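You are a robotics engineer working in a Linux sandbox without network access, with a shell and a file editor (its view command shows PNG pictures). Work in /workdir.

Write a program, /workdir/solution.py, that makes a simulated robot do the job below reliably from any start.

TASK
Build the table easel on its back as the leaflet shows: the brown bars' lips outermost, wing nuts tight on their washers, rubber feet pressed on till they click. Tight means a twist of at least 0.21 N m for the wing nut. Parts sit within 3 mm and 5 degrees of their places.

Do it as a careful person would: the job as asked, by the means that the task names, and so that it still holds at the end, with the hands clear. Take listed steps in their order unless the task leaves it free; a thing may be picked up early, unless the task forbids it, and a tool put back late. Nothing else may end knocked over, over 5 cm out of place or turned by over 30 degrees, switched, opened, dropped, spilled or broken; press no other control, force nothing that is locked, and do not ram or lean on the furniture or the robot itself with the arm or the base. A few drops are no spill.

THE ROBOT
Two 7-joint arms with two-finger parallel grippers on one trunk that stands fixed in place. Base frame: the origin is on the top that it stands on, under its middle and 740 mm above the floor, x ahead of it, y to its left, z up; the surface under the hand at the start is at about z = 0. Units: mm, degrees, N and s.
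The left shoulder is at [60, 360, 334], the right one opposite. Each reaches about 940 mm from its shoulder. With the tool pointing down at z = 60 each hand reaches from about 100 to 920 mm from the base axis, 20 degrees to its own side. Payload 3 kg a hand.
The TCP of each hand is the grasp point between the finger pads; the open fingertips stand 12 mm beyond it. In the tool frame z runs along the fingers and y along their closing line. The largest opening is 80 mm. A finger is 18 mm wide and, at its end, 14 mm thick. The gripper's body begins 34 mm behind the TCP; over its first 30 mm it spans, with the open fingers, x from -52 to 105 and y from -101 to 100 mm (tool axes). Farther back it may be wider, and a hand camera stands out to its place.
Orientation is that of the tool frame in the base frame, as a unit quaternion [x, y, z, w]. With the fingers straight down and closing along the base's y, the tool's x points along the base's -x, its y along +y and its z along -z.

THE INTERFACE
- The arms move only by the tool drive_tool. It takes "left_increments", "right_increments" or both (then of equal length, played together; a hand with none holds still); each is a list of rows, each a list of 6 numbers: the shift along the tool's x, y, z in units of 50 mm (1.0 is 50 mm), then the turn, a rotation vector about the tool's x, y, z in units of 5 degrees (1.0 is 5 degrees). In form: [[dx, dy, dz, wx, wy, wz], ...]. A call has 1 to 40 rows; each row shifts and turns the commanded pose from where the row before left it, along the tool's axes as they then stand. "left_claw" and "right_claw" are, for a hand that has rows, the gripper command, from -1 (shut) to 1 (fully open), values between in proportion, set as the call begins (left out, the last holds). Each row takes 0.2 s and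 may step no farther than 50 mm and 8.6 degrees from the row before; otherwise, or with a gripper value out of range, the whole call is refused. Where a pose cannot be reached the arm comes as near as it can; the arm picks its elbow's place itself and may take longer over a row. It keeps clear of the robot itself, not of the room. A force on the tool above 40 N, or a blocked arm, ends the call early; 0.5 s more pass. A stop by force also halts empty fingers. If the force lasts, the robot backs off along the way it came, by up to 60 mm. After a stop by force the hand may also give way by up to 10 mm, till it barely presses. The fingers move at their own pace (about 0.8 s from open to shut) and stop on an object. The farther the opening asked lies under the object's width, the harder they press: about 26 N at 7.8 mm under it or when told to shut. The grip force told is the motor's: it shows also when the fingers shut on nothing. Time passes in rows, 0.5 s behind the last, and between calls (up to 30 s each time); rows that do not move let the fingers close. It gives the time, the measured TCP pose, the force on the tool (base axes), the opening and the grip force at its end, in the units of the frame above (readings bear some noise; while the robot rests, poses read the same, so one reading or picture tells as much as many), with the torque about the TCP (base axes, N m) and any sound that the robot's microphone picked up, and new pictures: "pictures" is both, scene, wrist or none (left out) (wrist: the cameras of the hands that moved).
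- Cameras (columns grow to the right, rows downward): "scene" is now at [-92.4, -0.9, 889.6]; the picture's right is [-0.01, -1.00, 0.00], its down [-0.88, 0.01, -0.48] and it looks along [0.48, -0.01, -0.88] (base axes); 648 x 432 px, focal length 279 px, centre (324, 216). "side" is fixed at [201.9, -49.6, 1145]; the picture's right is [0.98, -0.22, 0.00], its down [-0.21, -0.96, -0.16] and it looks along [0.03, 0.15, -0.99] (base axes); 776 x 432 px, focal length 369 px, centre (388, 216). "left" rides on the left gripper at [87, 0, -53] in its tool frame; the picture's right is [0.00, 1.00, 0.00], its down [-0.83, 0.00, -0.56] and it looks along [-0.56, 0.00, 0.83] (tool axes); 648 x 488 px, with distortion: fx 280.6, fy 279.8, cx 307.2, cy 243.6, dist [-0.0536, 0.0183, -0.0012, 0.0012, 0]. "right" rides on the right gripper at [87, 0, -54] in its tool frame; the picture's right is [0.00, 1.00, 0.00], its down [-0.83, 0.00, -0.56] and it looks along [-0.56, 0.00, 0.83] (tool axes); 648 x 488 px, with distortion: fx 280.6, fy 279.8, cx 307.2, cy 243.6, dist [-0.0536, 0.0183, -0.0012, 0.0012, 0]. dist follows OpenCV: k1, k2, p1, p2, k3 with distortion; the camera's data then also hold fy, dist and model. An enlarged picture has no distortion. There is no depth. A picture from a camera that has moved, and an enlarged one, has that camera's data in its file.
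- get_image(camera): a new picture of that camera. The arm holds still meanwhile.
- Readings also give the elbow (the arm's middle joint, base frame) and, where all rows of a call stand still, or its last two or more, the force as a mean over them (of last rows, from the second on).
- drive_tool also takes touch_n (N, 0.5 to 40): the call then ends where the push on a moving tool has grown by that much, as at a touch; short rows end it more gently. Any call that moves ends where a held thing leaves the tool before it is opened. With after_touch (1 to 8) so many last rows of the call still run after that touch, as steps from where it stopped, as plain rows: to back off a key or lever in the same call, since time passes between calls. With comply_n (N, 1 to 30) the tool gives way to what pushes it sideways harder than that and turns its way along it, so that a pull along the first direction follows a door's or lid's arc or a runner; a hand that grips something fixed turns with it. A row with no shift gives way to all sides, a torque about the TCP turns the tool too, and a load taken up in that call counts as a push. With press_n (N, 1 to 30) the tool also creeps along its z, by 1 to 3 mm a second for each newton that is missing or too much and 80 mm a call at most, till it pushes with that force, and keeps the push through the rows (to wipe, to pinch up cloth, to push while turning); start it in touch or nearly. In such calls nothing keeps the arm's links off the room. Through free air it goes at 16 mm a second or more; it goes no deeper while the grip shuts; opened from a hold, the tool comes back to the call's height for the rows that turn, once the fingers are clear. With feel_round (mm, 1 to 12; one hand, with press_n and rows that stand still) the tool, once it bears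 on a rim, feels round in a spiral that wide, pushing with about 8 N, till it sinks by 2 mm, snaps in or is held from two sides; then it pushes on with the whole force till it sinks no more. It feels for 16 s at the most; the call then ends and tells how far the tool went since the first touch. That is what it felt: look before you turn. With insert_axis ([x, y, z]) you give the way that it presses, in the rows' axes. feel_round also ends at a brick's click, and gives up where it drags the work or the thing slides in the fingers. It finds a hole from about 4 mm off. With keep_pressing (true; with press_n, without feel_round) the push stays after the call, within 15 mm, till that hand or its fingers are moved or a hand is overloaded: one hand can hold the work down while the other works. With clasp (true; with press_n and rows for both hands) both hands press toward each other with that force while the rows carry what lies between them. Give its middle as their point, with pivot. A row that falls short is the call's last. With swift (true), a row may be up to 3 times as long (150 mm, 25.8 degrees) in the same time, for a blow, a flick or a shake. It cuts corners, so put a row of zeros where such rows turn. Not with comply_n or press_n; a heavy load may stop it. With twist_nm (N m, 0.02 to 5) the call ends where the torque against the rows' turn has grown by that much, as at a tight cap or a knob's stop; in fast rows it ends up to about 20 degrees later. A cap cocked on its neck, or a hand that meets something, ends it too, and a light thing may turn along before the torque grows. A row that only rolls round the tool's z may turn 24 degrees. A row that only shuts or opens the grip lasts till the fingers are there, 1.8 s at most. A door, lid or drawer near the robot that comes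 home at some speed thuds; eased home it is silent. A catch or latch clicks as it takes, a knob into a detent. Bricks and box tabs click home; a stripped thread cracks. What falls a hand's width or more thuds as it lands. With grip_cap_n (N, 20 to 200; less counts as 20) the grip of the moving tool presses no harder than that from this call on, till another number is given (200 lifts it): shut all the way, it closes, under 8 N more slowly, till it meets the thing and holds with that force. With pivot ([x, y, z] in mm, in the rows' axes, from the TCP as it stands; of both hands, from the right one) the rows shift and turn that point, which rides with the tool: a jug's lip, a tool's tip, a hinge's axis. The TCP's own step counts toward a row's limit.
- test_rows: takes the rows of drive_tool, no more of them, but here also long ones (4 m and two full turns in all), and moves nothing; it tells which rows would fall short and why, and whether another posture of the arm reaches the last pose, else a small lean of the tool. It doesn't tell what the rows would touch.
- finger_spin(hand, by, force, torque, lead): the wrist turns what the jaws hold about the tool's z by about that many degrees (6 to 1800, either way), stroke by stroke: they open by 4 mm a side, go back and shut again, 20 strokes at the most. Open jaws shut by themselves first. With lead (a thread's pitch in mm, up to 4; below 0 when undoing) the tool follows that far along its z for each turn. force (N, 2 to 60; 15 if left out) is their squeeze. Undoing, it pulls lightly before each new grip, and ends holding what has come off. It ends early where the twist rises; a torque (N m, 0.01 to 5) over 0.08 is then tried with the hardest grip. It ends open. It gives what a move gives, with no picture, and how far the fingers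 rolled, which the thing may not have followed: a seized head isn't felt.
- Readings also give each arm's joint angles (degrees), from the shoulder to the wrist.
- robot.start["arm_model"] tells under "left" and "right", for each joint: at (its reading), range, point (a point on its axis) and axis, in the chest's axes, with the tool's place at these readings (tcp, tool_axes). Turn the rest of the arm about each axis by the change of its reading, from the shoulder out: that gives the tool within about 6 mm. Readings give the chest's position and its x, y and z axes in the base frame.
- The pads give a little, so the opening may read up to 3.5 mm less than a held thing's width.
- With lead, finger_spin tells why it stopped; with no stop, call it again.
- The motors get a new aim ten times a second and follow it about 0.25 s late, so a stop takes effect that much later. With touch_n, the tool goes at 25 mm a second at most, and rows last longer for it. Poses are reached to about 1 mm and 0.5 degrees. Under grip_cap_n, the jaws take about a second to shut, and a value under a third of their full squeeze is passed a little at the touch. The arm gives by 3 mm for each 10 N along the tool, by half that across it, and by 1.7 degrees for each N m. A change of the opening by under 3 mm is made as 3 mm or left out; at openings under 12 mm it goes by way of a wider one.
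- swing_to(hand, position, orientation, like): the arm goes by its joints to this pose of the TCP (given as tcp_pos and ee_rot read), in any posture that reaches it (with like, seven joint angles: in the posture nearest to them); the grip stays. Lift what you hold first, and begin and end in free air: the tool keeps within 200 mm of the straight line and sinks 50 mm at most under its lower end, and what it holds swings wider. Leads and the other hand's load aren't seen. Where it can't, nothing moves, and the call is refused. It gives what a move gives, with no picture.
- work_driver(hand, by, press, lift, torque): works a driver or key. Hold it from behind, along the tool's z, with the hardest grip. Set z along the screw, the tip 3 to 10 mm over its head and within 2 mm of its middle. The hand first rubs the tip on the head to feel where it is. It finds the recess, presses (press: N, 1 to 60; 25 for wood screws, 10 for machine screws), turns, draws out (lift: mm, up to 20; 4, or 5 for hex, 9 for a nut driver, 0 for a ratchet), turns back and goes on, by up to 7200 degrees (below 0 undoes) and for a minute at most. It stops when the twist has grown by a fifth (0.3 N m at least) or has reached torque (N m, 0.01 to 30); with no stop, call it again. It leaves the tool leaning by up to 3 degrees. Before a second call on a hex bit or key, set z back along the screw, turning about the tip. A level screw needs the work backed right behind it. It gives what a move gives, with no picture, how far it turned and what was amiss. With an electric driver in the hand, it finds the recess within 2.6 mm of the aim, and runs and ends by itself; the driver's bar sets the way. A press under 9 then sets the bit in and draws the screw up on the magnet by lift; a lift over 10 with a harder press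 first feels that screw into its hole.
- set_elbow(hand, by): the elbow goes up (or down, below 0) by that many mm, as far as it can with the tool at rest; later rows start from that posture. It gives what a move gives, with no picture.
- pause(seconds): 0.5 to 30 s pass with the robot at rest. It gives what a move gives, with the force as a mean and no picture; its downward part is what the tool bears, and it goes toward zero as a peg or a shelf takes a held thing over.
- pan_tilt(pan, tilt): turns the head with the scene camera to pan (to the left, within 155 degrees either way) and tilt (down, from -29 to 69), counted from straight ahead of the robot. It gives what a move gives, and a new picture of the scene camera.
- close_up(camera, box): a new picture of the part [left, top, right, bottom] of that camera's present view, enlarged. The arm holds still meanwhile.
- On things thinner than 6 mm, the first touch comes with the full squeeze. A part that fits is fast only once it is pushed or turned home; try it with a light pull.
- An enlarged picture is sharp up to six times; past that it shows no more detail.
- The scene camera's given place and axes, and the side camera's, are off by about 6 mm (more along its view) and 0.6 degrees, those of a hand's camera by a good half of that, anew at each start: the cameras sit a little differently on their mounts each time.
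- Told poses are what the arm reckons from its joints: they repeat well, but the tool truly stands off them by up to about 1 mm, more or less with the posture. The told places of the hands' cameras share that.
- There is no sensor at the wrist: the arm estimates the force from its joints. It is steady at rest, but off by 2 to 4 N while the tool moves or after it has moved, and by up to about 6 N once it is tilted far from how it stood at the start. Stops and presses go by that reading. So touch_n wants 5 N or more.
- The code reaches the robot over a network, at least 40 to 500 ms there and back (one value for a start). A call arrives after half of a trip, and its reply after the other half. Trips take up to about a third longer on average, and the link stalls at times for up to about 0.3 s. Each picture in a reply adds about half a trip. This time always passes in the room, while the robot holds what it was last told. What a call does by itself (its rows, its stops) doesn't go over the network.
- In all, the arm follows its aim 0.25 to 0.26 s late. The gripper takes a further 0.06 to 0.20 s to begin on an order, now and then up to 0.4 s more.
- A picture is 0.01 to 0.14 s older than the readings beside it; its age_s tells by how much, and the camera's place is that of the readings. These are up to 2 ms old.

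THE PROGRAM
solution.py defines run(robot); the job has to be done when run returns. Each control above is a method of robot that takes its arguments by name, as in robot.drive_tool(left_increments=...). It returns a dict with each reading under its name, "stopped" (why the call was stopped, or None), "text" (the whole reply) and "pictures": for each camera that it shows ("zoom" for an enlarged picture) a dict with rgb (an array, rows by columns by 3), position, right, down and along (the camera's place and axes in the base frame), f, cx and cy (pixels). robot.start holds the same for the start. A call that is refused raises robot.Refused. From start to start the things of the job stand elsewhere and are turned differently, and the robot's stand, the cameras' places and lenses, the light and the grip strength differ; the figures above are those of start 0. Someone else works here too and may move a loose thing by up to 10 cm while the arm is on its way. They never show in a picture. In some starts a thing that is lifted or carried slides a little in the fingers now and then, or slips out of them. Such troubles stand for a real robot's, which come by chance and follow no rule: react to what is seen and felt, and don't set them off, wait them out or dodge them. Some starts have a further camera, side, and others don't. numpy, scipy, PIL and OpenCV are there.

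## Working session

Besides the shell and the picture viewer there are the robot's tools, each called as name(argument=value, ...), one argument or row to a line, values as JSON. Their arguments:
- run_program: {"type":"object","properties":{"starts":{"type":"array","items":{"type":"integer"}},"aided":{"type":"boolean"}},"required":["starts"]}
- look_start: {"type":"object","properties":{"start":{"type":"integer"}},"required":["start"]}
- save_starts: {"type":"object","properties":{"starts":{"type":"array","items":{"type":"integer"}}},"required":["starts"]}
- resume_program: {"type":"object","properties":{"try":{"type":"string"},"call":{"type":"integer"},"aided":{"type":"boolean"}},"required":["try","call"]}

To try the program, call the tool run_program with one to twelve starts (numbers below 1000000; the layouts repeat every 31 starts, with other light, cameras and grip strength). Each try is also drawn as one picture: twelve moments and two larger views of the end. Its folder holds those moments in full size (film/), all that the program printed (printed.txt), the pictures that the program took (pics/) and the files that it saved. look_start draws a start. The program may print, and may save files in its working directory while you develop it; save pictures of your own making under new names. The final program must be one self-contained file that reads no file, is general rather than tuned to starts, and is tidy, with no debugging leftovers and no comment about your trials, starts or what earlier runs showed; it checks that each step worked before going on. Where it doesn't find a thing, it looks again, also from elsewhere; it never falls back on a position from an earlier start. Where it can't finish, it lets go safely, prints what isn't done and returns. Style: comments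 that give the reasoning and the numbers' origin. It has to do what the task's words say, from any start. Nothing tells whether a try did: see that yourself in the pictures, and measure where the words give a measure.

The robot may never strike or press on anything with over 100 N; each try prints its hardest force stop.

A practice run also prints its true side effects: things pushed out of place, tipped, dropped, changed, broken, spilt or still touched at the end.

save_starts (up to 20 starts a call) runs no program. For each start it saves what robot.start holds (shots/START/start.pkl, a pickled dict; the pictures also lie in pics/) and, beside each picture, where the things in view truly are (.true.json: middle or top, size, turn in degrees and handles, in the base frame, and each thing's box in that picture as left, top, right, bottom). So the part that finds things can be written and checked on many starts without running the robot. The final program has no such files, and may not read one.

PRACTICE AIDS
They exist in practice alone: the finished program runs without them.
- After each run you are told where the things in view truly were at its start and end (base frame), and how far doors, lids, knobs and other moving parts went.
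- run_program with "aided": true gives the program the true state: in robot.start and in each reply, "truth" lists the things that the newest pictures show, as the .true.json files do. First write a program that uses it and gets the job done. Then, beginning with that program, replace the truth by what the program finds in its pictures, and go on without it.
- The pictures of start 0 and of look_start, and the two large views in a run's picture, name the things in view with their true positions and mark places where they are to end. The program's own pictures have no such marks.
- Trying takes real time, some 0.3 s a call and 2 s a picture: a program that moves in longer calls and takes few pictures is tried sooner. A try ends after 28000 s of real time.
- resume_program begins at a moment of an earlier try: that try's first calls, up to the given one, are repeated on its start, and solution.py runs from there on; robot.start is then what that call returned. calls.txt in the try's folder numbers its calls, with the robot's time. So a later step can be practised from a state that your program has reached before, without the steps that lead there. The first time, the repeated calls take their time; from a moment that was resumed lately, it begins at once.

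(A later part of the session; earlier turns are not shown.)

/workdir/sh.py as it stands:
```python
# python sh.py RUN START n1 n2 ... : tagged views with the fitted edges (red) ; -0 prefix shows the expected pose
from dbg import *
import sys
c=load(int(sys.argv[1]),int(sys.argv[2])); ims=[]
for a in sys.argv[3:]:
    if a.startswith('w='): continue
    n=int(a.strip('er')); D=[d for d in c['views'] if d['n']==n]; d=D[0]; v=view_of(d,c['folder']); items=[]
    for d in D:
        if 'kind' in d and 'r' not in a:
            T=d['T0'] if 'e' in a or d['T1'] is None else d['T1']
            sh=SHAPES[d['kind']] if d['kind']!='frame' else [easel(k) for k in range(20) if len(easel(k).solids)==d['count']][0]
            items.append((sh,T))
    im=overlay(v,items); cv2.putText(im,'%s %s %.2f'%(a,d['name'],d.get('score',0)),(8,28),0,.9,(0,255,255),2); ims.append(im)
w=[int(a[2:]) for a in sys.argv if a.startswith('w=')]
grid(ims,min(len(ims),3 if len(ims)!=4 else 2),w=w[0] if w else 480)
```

View /workdir/pics/a.png

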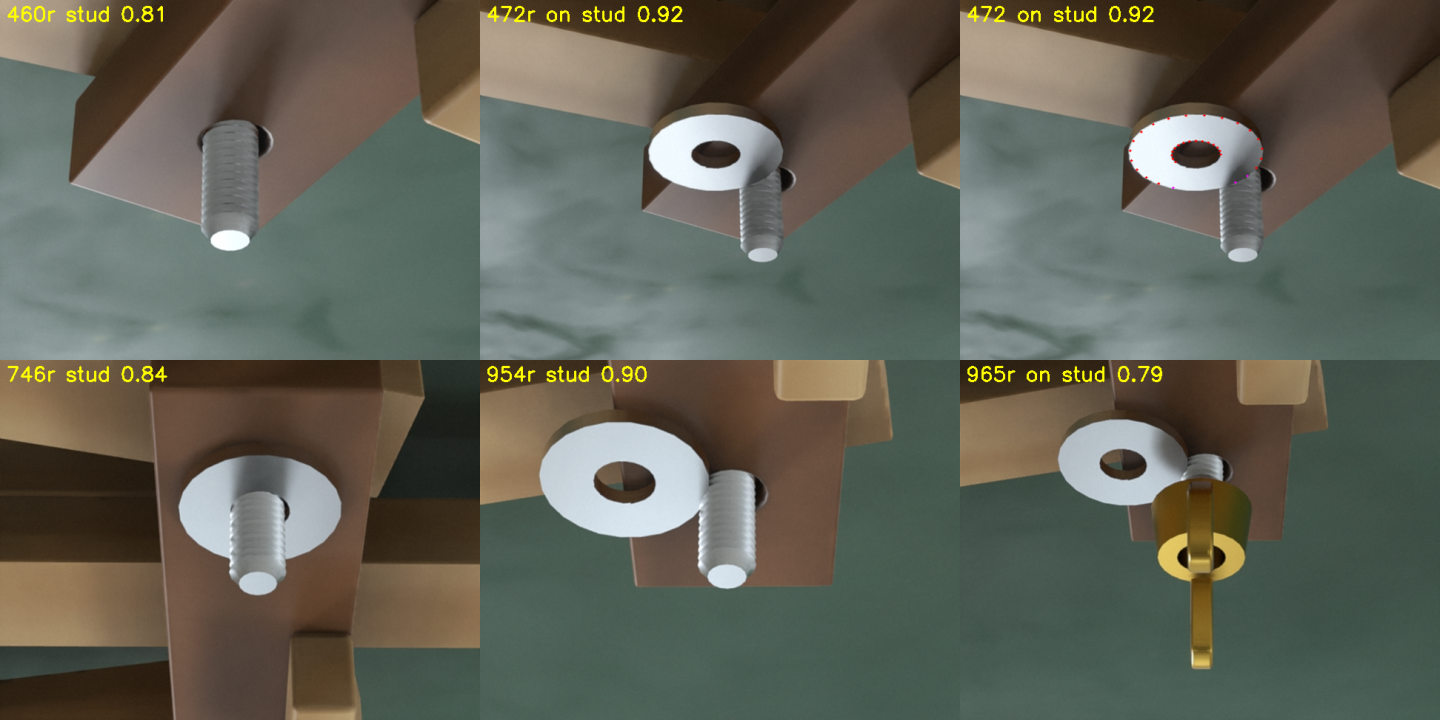

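```bash
cd /workdir && python sh.py 040 281 391r 450 459 468 374 382 w=480; ./sp 040 281 446 470 200
```

```text
446 686.8 swing_to {hand: left,position: [255.19,-387.48,154.64],orientation: [0.9,0.38,-0.22,-0.04],like: [60.04,57.75,16.97,58.89,12.69,68.03,-69.57]} | l p[255.2,-387.3,154.8] F[0.1,1.7,1.2] M[-0.2
447 688.6 swing_to {hand: left,position: [231.28,-386.08,126.62],orientation: [0.98,0.08,-0.21,0.02],like: [64.65,58.23,12.39,60.52,14.35,66.58,-105.62]} | l p[231.5,-386.1,127.1] F[0.1,4,1.5] M[-0.37
448 689.5 {left_claw: -0.18,left: 1x} | l p[231.4,-386,126.7] F[0,4,1.6] M[-0.38,-0.12,0.04] o32.8 q[64,59,14,60,13,67,-105] 
449 690.9 pause {seconds: 0.6} 
450 690.9 close_up {camera: left,box: [243,109,367,203]} | l pNone FNone MNone oNone q[] 
451 690.9 test_rows {left: 1x} | l pNone FNone MNone oNone q[] every row is in reach
452 692.8 {left_claw: -0.18,left: 3x} | l p[230.5,-387,57.4] F[0.6,0.9,0.9] M[-0.05,0.04,-0.04] o32.8 q[64,66,14,57,12,63,-106] 
453 695.1 {touch_n: 7,left: 8x} | l p[230.8,-386.5,27] F[0,0.8,2.7] M[-0.18,-0.09,0.05] o32.8 q[64,70,14,55,11,62,-107] 
454 696.4 {left_claw: -1,left: 1x} | l p[230.8,-386.8,27.9] F[-0.2,-0.8,3.2] M[-0.1,0,0.02] o16.5 q[64,70,14,55,11,62,-107] 
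455 698.2 {left: 5x} | l p[230.7,-386.6,76.4] F[-1,2.6,1] M[-0.26,-0.17,-0.05] o16.5 q[64,64,15,58,11,64,-106] 
456 698.2 test_rows {left: 6x} | l pNone FNone MNone oNone q[] every row is in reach
457 702.1 {left: 14x} | l p[157.5,69.3,103.6] F[0.8,0.1,0.8] M[-0.1,-0.07,-0.13] o16.2 q[41,-1,26,159,22,44,-162] 
458 703.4 pause {seconds: 0.6} 
459 703.4 close_up {camera: left,box: [235,294,371,397]} | l pNone FNone MNone oNone q[] 
460 703.4 close_up {camera: left,box: [250,192,358,274]} | l pNone FNone MNone oNone q[] 
461 705.2 {left: 1x} | l p[158,69.2,73.5] F[0,2.3,0.2] M[-0.07,-0.06,0.01] o16.2 q[41,5,25,159,20,38,-162] 
462 706.5 {left: 3x} | l p[158.2,69.4,63.7] F[0,1.4,1.2] M[-0.11,0.09,0.07] o16.2 q[41,8,25,159,19,36,-161] 
463 707.9 {left: 3x} | l p[158.2,69.4,63.7] F[0,1.4,1.2] M[-0.11,0.07,0.07] o16.2 q[41,8,25,159,19,36,-161] 
464 709.2 {left: 3x} | l p[158.2,69.4,63.7] F[0,1.4,1.2] M[-0.1,0.08,0.06] o16.2 q[41,8,25,159,19,36,-161] 
465 711.2 {touch_n: 7,left: 9x} | l p[158.4,69.5,58.3] F[0.5,0.5,0.3] M[-0.03,0.09,-0.05] o16.0 q[41,9,25,158,18,34,-161]  / stopped in row 7 (left hand): the force on the tool changed by as much as w
466 712.5 {touch_n: 7,left: 6x} | l p[158.5,69.6,58.2] F[1.5,0.4,1.6] M[-0.01,0.16,-0.04] o16.0 q[41,9,25,158,18,34,-161]  / stopped in row 3 (left hand): the force on the tool changed by as much as w
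467 719.5 {feel_round: 5,press_n: 8,insert_axis: [0.41,-0,0.91],left: 3x} | l p[159.7,73,52.8] F[1.2,0.4,2.2] M[-0.12,0.05,-0.16] o15.8 q[40,10,25,159,18,33,-162]  / the left tool went since the first
468 719.5 close_up {camera: left,box: [237,294,372,396]} | l pNone FNone MNone oNone q[] 
469 721.3 {left_claw: -0.38,left: 1x} | l p[159.7,73.2,53] F[0.1,1.4,2.5] M[-0.12,-0.07,-0.18] o24.8 q[40,10,25,159,18,33,-162] 
470 722.8 {left: 4x} | l p[159.4,73.7,98.4] F[0.5,2.7,0.9] M[-0.29,0.04,-0.08] o24.8 q[39,-1,27,160,22,42,-164] 
```

View /workdir/pics/a.png

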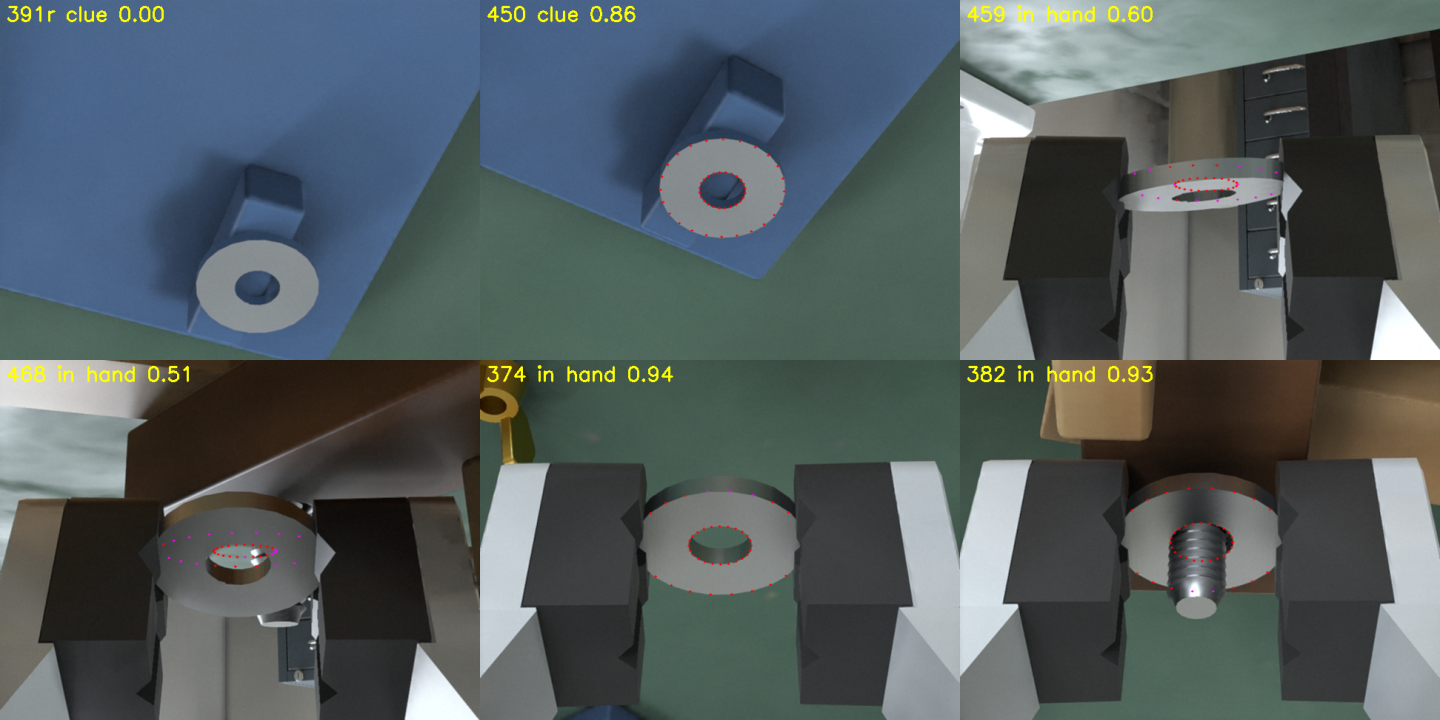

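```bash
cd /workdir && ./lg 040 279 720 1190 150 | grep -v stroke | cut -c1-150 | head -150
```

```text
723 1123 seen ['nut'] [194 -357 9] 15 nut 0.82 0 [194.14 -356.73 -0] 0
728 1130 grip 12.0 8.5 15.5 [0.76 -0.33 -0.33]
733 1136 in hand nut [-0.08 0.2 0.28 -0.84 2.2 0.19] 0.93
734 1136 stud [0 0] 0.00
735 1136 locate frame 0.72 [0.29 -0.52 0]
736 1136 stud [0 0] 0.00
737 1136 on stud nut 3 [-1.21 0.15 0 0 0 90.61] 0.95
742 1148 set down nut [0.13 0.5 0]
746 1153 seen ['nut'] [438 -157 9] 15 nut 0.7 0 [438 -156.46 -0] 0
746 1153 STEP tightening nut 3
753 1171 locate frame 0.45 [-0.1 0.33 0]
756 1176 grip 17.3 15 22 [-0.06 0.32 0.5]
766 1189 on stud nut 3 None 0.58
767 1189 locate frame 0.86 [0.13 0.34 -0]
768 1189 on stud nut 3 None 0.58
769 1189 stud [-0.21 -0.25] 0.83
769 1189 TROUBLE the nut 3 is off its stud
780 1216 locate frame 0.66 [-1.24 -0.7 -0]
784 1216 seen ['foot'] [187 -60 10] 13 foot 0.87 0 [186.64 -60.07 0] 0
786 1216 STEP nut 3
786 1216 fetch nut 3 right [438 -156.46 8.85] costs 5.4 1.5 0.3
796 1236 seen ['nut'] [438 -156 9] 15 nut 0.67 0 [438.15 -156.11 -0] 0
801 1242 grip 10.2 8.5 15.5 [-0.43 0.78 0.27]
804 1249 TROUBLE the nut 3 has slid too far in the fingers
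808 1257 TROUBLE something lay where a part was to be set down
813 1270 TROUBLE something lay where a part was to be set down
819 1279 set down nut [-0.21 -0.25 5.1]
823 1283 seen ['nut'] [412 -279 9] 15 nut 0.8 0 [411.69 -276.33 -0] 0
823 1283 STEP nut 3
823 1283 move frame right [300 120 0] -90.00 
834 1307 locate frame 0.82 [0.61 0.11 0]
838 1313 grip 21.8 18.5 25.5 [0.04 -0.26 -0.3]
840 1314 in hand frame [0.7 0.15 -0.04 -0.04 -0.03 -0.05] 0.91
846 1324 set down frame [-0.23 -0.44 -0.4]
850 1328 locate frame 0.79 [-0.3 0.09 0]
850 1328 fetch nut 3 right [411.69 -276.33 8.85] costs 0.0 0.0 0.2
855 1337 seen ['nut'] [412 -276 9] 15 nut 0.9 0 [411.73 -277.43 -0] 0
859 1343 grip 12.0 8.5 15.5 [-0.03 0.33 -0.5]
862 1348 TROUBLE a part slipped out of the fingers
867 1353 locate frame 0.77 [0.34 0.08 0]
869 1353 seen ['foot'] [274 78 10] 20 foot 0.59 87 [285.75 59.2 8.05] 178
870 1353 seen ['nut'] [357 -62 10] 16 nut 0.82 0 [357.63 -61.85 0] 0
871 1353 seen ['foot'] [323 64 10] 13 foot 0.54 87 [312.48 59.52 8.05] 3
871 1353 STEP nut 3
871 1353 fetch nut 3 right [510.65 -344.26 8.85] costs 0.0 0.0 0.2
876 1364 seen ['nut'] [511 -344 9] 15 nut 0.85 0 [512.4 -344.11 -0] 0
880 1370 grip 12.0 8.5 15.5 [0.1 -0.39 -0.2]
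883 1375 TROUBLE a part slipped out of the fingers
889 1380 seen ['nut'] [358 -62 10] 16 nut 0.76 0 [357.67 -61.91 0] 0
890 1380 seen ['nut'] [401 -105 10] 16 nut 0.85 0 [400.61 -104.39 0] 0
891 1380 seen ['foot'] [325 67 10] 13 foot 0.49 87 [320.17 56.31 8.05] 80
891 1380 STEP nut 3
891 1380 move frame right [350 200 0] -90.00 
896 1400 locate frame 0.71 [-0.25 -0.31 0]
900 1405 grip 21.8 18.5 25.5 [-0.3 -0.26 -0.5]
902 1407 in hand frame [0.3 -0.23 -0.33 -0.28 -0.14 -0.28] 0.86
908 1416 set down frame [-0.56 0.7 -0.94]
912 1421 locate frame 0.73 [-0.42 1.32 0]
912 1421 move nut left [422.36 30.31 0] 0.0 makeshift 12/0 slack 0
919 1438 seen ['nut'] [358 -62 9] 15 nut 0.83 0 [357.51 -61.68 -0] 0
923 1445 grip 11.5 0.5 15.5 [0.89 0.58 -0.1]
929 1454 set down nut [0.89 0.65 0.1]
933 1458 seen ['nut'] [422 30 9] 15 nut 0.84 0 [422.59 31.2 -0] 0
933 1458 fetch nut 3 left [422.59 31.2 8.85] costs 0.0 0.1 0.1
938 1463 seen ['nut'] [423 31 9] 15 nut 0.84 0 [422.57 30.79 -0] 0
942 1469 grip 12.3 8.5 15.5 [0.33 -0.29 -1.2]
947 1474 in hand nut [0.2 0.08 0.52 0.78 -1.74 0.72] 0.75
948 1474 stud [-0.07 0.31] 0.73
951 1479 depth 4.50 4.39 0 0
953 1480 in hand nut [-0.07 0.05 0.68 0.35 -1.33 0.77] 0.73
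957 1485 on stud nut 3 [0.03 0.16 0.65 0 0 -0.22] 0.87
957 1485 STEP tightening nut 3
962 1496 locate frame 0.53 [0.84 0.79 0]
965 1501 grip 17.3 15 22 [0.34 -1.06 0.1]
975 1515 on stud nut 3 [-0.41 -0.08 0.31 0 0 -0.29] 0.91
1019 1638 on stud nut 3 [0.62 -0.8 -0.07 0 0 15.25] 0.84
1021 1640 STEP nut 4
1021 1640 TROUBLE no nut could be reached
1033 1659 seen ['nut'] [400 -104 10] 16 nut 0.73 180 [400.73 -103.83 17.7] 117
1033 1659 STEP nut 4
1033 1659 move nut left [368.97 -21.37 17.7] 90.0 makeshift 62/-20 slack 0
1043 1682 seen ['nut'] [401 -104 9] 15 nut 0.91 0 [400.55 -103.36 -0] 0
1043 1682 TROUBLE the nut had been moved
1043 1682 STEP nut 4
1043 1682 TROUBLE no nut could be reached
1051 1701 seen ['nut'] [401 -103 10] 16 nut 0.74 0 [400.86 -103.88 0] 0
1051 1701 STEP nut 4
1051 1701 move frame right [250 160 0] -149.99 
1056 1719 locate frame 0.79 [-0.2 -0.31 0]
1060 1725 grip 21.4 18.5 25.5 [0.9 0.49 0.5]
1062 1726 in hand frame [-0.14 -0.13 -0.64 -0.28 -0.26 0.15] 0.82
1068 1736 set down frame [0.94 0.18 -0.77]
1072 1741 locate frame 0.80 [0.56 0.29 0]
1072 1741 TROUBLE no nut could be reached
1078 1751 seen ['foot'] [277 232 10] 16 foot 0.48 87 [271.66 232.9 8.05] 34
1080 1751 seen ['nut'] [401 -104 10] 16 nut 0.73 0 [400.77 -104.07 0] 0
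1080 1751 STEP nut 4
1080 1751 TROUBLE no nut could be reached
1086 1762 seen ['foot'] [276 234 10] 16 foot 0.47 87 [271.89 233.04 8.05] 34
1088 1762 seen ['nut'] [401 -104 10] 16 nut 0.73 180 [400.83 -104 17.7] 117
1088 1762 STEP nut 4
1088 1762 move nut right [346.99 25.2 17.7] 90.0 makeshift 62/0 slack 0
1093 1772 seen ['nut'] [401 -104 9] 15 nut 0.91 0 [400.85 -103.98 -0] 0
1093 1772 TROUBLE the nut had been moved
1095 1775 STEP nut 4
1095 1775 move frame right [225 160 0] -149.99 
1100 1791 locate frame 0.72 [0.23 0.47 0]
1104 1796 grip 21.6 18.5 25.5 [0.72 0.18 -0.1]
1106 1798 in hand frame [0.31 -0.05 -0.28 0.48 -0.35 -0.08] 0.95
1112 1807 set down frame [0.41 0.35 -1.19]
1116 1812 locate frame 0.73 [0.71 0.9 0]
1116 1812 TROUBLE no nut could be reached
1122 1821 seen ['foot'] [182 172 10] 17 foot 0.54 87 [175.14 176.52 8.05] -152
1123 1821 seen ['nut'] [401 -104 10] 16 nut 0.75 0 [400.68 -104.08 0] 0
1124 1821 seen ['foot'] [254 242 10] 14 foot 0.51 87 [246.84 233.66 8.05] 34
1124 1821 STEP nut 4
1124 1821 TROUBLE no nut could be reached
1130 1832 seen ['foot'] [182 175 10] 19 foot 0.5 87 [174.01 176.23 8.05] -152
1131 1832 seen ['nut'] [400 -104 10] 16 nut 0.73 0 [400.67 -104.04 0] 0
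1132 1832 STEP nut 4
1132 1832 TROUBLE no nut could be reached
1138 1843 seen ['foot'] [180 172 10] 18 foot 0.55 87 [172.52 175.29 8.05] -152
1139 1843 seen ['nut'] [401 -104 10] 16 nut 0.73 0 [400.6 -103.91 0] 0
1140 1843 seen ['foot'] [257 241 10] 13 foot 0.41 87 [266.29 246.5 8.05] -166
1141 1843 STEP nut 4
1141 1843 move frame right [325 280 0] -90.00 
1146 1866 locate frame 0.79 [0.57 -0.17 0]
1150 1872 grip 21.8 18.5 25.5 [0.49 -0.77 -0.9]
1152 1873 in hand frame [-0.04 -0.03 -0.13 -0.3 0.4 0.09] 0.98
1158 1883 set down frame [-0.34 0.1 -1.07]
1162 1888 locate frame 0.77 [-0.18 0.46 0]
1162 1888 TROUBLE no nut could be reached
1168 1902 seen ['nut'] [401 -103 10] 16 nut 0.75 0 [400.68 -103.85 0] 0
1170 1902 STEP nut 4
1170 1902 TROUBLE no nut could be reached
1176 1912 seen ['nut'] [401 -104 10] 16 nut 0.73 180 [400.7 -103.86 17.7] -63
1179 1912 STEP nut 4
1179 1912 move nut left [425.57 32.28 17.7] 45.0 makeshift 62/-20 slack 6
1186 1931 seen ['nut'] [401 -104 9] 15 nut 0.9 0 [400.56 -103.36 -0] 0
1186 1931 TROUBLE the nut had been moved
1188 1937 RESULT 15 19 the nut had been moved
1188 1937 END cpu 209
```

View /workdir/runs/040_start279/film.png

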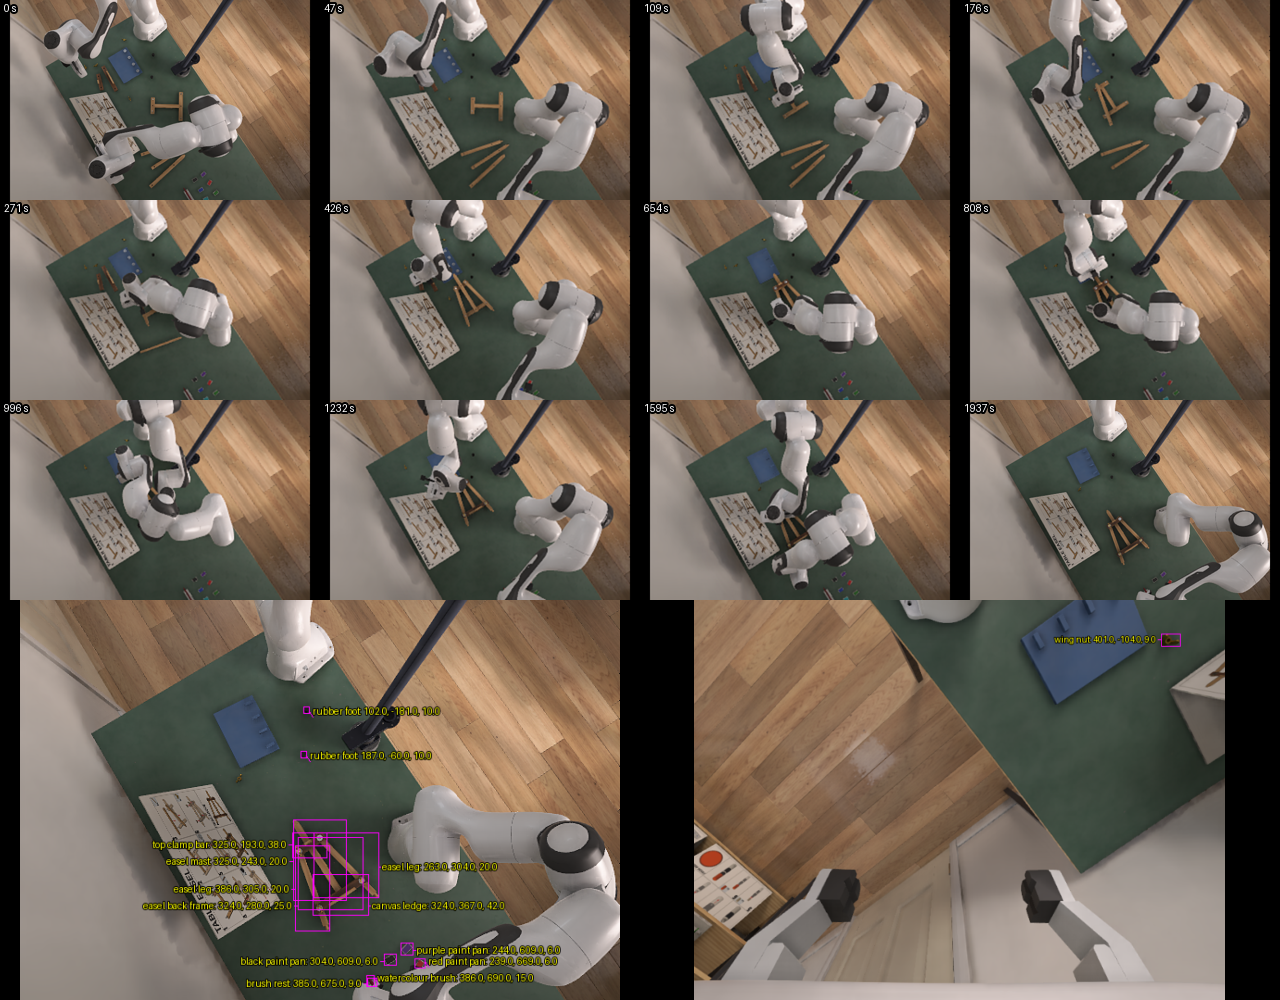

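```bash
cd /workdir && python sh.py 040 279 733 734r 737 746 796 1033 w=480; ./sp 040 279 797 820 150; ./sp 040 279 729 733 200
```

```text
797 1235.5 test_rows {right: 1x} | r pNone FNone MNone oNone q[] every row is in reach
798 1237.6 {right_claw: -0.3,right: 1x} | r p[434.7,-153,46.3] F[3.4,-1.1,0.5] M[0.09,0.12,0.1] o27.8 q[50,25,-5,140,-78,54,-18] 
799 1240.3 {touch_n: 7,right: 9x} | r p[434.6,-152.5,15.1] F[1.4,-1,-0.2] M[0.2,0.07,0.28] o27.8 q[50,30,-5,138,-80,52,-15]  / stopped in row 9 (right
800 1241.3 {right: 1x} | r p[434.6,-152.5,15.2] F[1.2,-1.2,0] M[0.2,0.09,0.29] o27.8 q[50,30,-5,138,-80,52,-15] 
801 1242.4 {right_claw: -1,right: 1x} | r p[434.6,-152.2,16.6] F[2.1,-2.1,1.8] M[0.21,-0.01,0.24] o10.2 q[50,30,-5,138,-80,53,-15] 
802 1244.2 {right: 5x} | r p[434.2,-152.5,75.5] F[2.3,-0.4,0.1] M[0.14,0.18,-0.09] o2.1 q[49,20,-4,143,-76,55,-22] 
803 1244.2 test_rows {right: 6x} | r pNone FNone MNone oNone q[] every row is in reach
804 1248.8 {right: 18x} | r p[312.2,-50.7,109.1] F[1.4,0.5,0.9] M[0.23,0.29,-0.03] o2.1 q[38,23,-1,127,32,78,19] 
805 1248.8 test_rows {right: 6x} | r pNone FNone MNone oNone q[] every row is in reach
806 1253.5 {right: 18x} | r p[410.8,-85.1,76.8] F[2.7,1,-1] M[-0.04,0.1,-0.07] o2.1 q[53,22,1,137,-68,59,-24] 
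807 1254.6 {right: 1x} | r p[411.1,-87.3,56.4] F[1.1,-0.2,-1.2] M[0.02,0.01,0.18] o2.1 q[53,26,1,135,-69,59,-22] 
808 1257.2 {touch_n: 7,right: 8x} | r p[411.4,-87.7,28.5] F[1.7,-0.4,0.2] M[0.04,0.16,0.18] o2.1 q[53,31,0,133,-71,58,-19]  / stopped in row 8 (right 
809 1259.4 {right: 7x} | r p[411.7,-87.7,90.1] F[1.3,-0.3,-2] M[-0.09,-0.01,0.21] o2.1 q[53,21,2,137,-67,61,-25] 
810 1259.4 test_rows {right: 8x} | r pNone FNone MNone oNone q[] every row is in reach
811 1266.8 {right: 31x} | r p[427.1,-192.6,75.9] F[1,-0.2,2.6] M[-0.4,0.1,0.21] o2.1 q[18,16,-9,149,88,56,19] 
812 1267.7 {right: 1x} | r p[426.9,-193.6,57.2] F[3.8,1.2,2.7] M[-0.51,0.39,0.44] o2.1 q[17,20,-9,148,90,56,16] 
813 1270.4 {touch_n: 7,right: 8x} | r p[426.7,-193.4,28.3] F[2.4,2.2,4.5] M[-0.65,0.12,0.19] o2.1 q[19,26,-10,146,93,57,12]  / stopped in row 8 (right
814 1272.5 {right: 7x} | r p[426.4,-192.7,90.2] F[1.5,1.7,1.6] M[-0.41,0.24,0.11] o2.1 q[20,13,-11,150,87,56,21] 
815 1272.5 test_rows {right: 4x} | r pNone FNone MNone oNone q[] every row is in reach
816 1274.4 {right: 4x} | r p[411.3,-290.5,75.9] F[1.5,1.2,2.1] M[-0.55,0.2,0.07] o2.1 q[11,15,-19,152,75,61,15] 
817 1275.4 {right: 1x} | r p[411.7,-290.4,57.4] F[1.6,0.9,2.7] M[-0.61,0.29,0.16] o2.1 q[10,19,-18,150,78,62,12] 
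818 1277.7 {touch_n: 7,right: 8x} | r p[411.5,-289.9,28.2] F[2.6,3.6,4] M[-0.37,0.3,0.23] o2.1 q[9,25,-16,148,81,62,8] 
819 1279.1 {touch_n: 6,right: 6x} | r p[411.9,-290.8,26.4] F[1.7,0.3,2.8] M[-0.36,0.27,0.19] o2.1 q[9,26,-16,147,81,62,8]  / stopped in row 3 (right h
820 1280.2 {right_claw: -0.6,right: 1x} | r p[412,-290.4,26.2] F[2.3,0.4,2.8] M[-0.39,0.34,0.24] o16.2 q[9,26,-16,147,81,62,8] 
729 1131.7 {right: 5x} | r p[198,-360.2,76.5] F[2.6,0.6,2.7] M[-0.28,0.08,0.18] o12.0 q[-16,5,-4,168,20,60,2] 
730 1131.7 test_rows {right: 6x} | r pNone FNone MNone oNone q[] every row is in reach
731 1134.8 {right: 10x} | r p[316.8,-49.4,110.6] F[0.9,-0.7,0.2] M[0.15,0.17,0.08] o12.0 q[14,26,23,126,23,76,25] 
732 1136.1 pause {seconds: 0.6} 
733 1136.1 close_up {camera: right,box: [209,283,394,422]} | r pNone FNone MNone oNone q[] 
```

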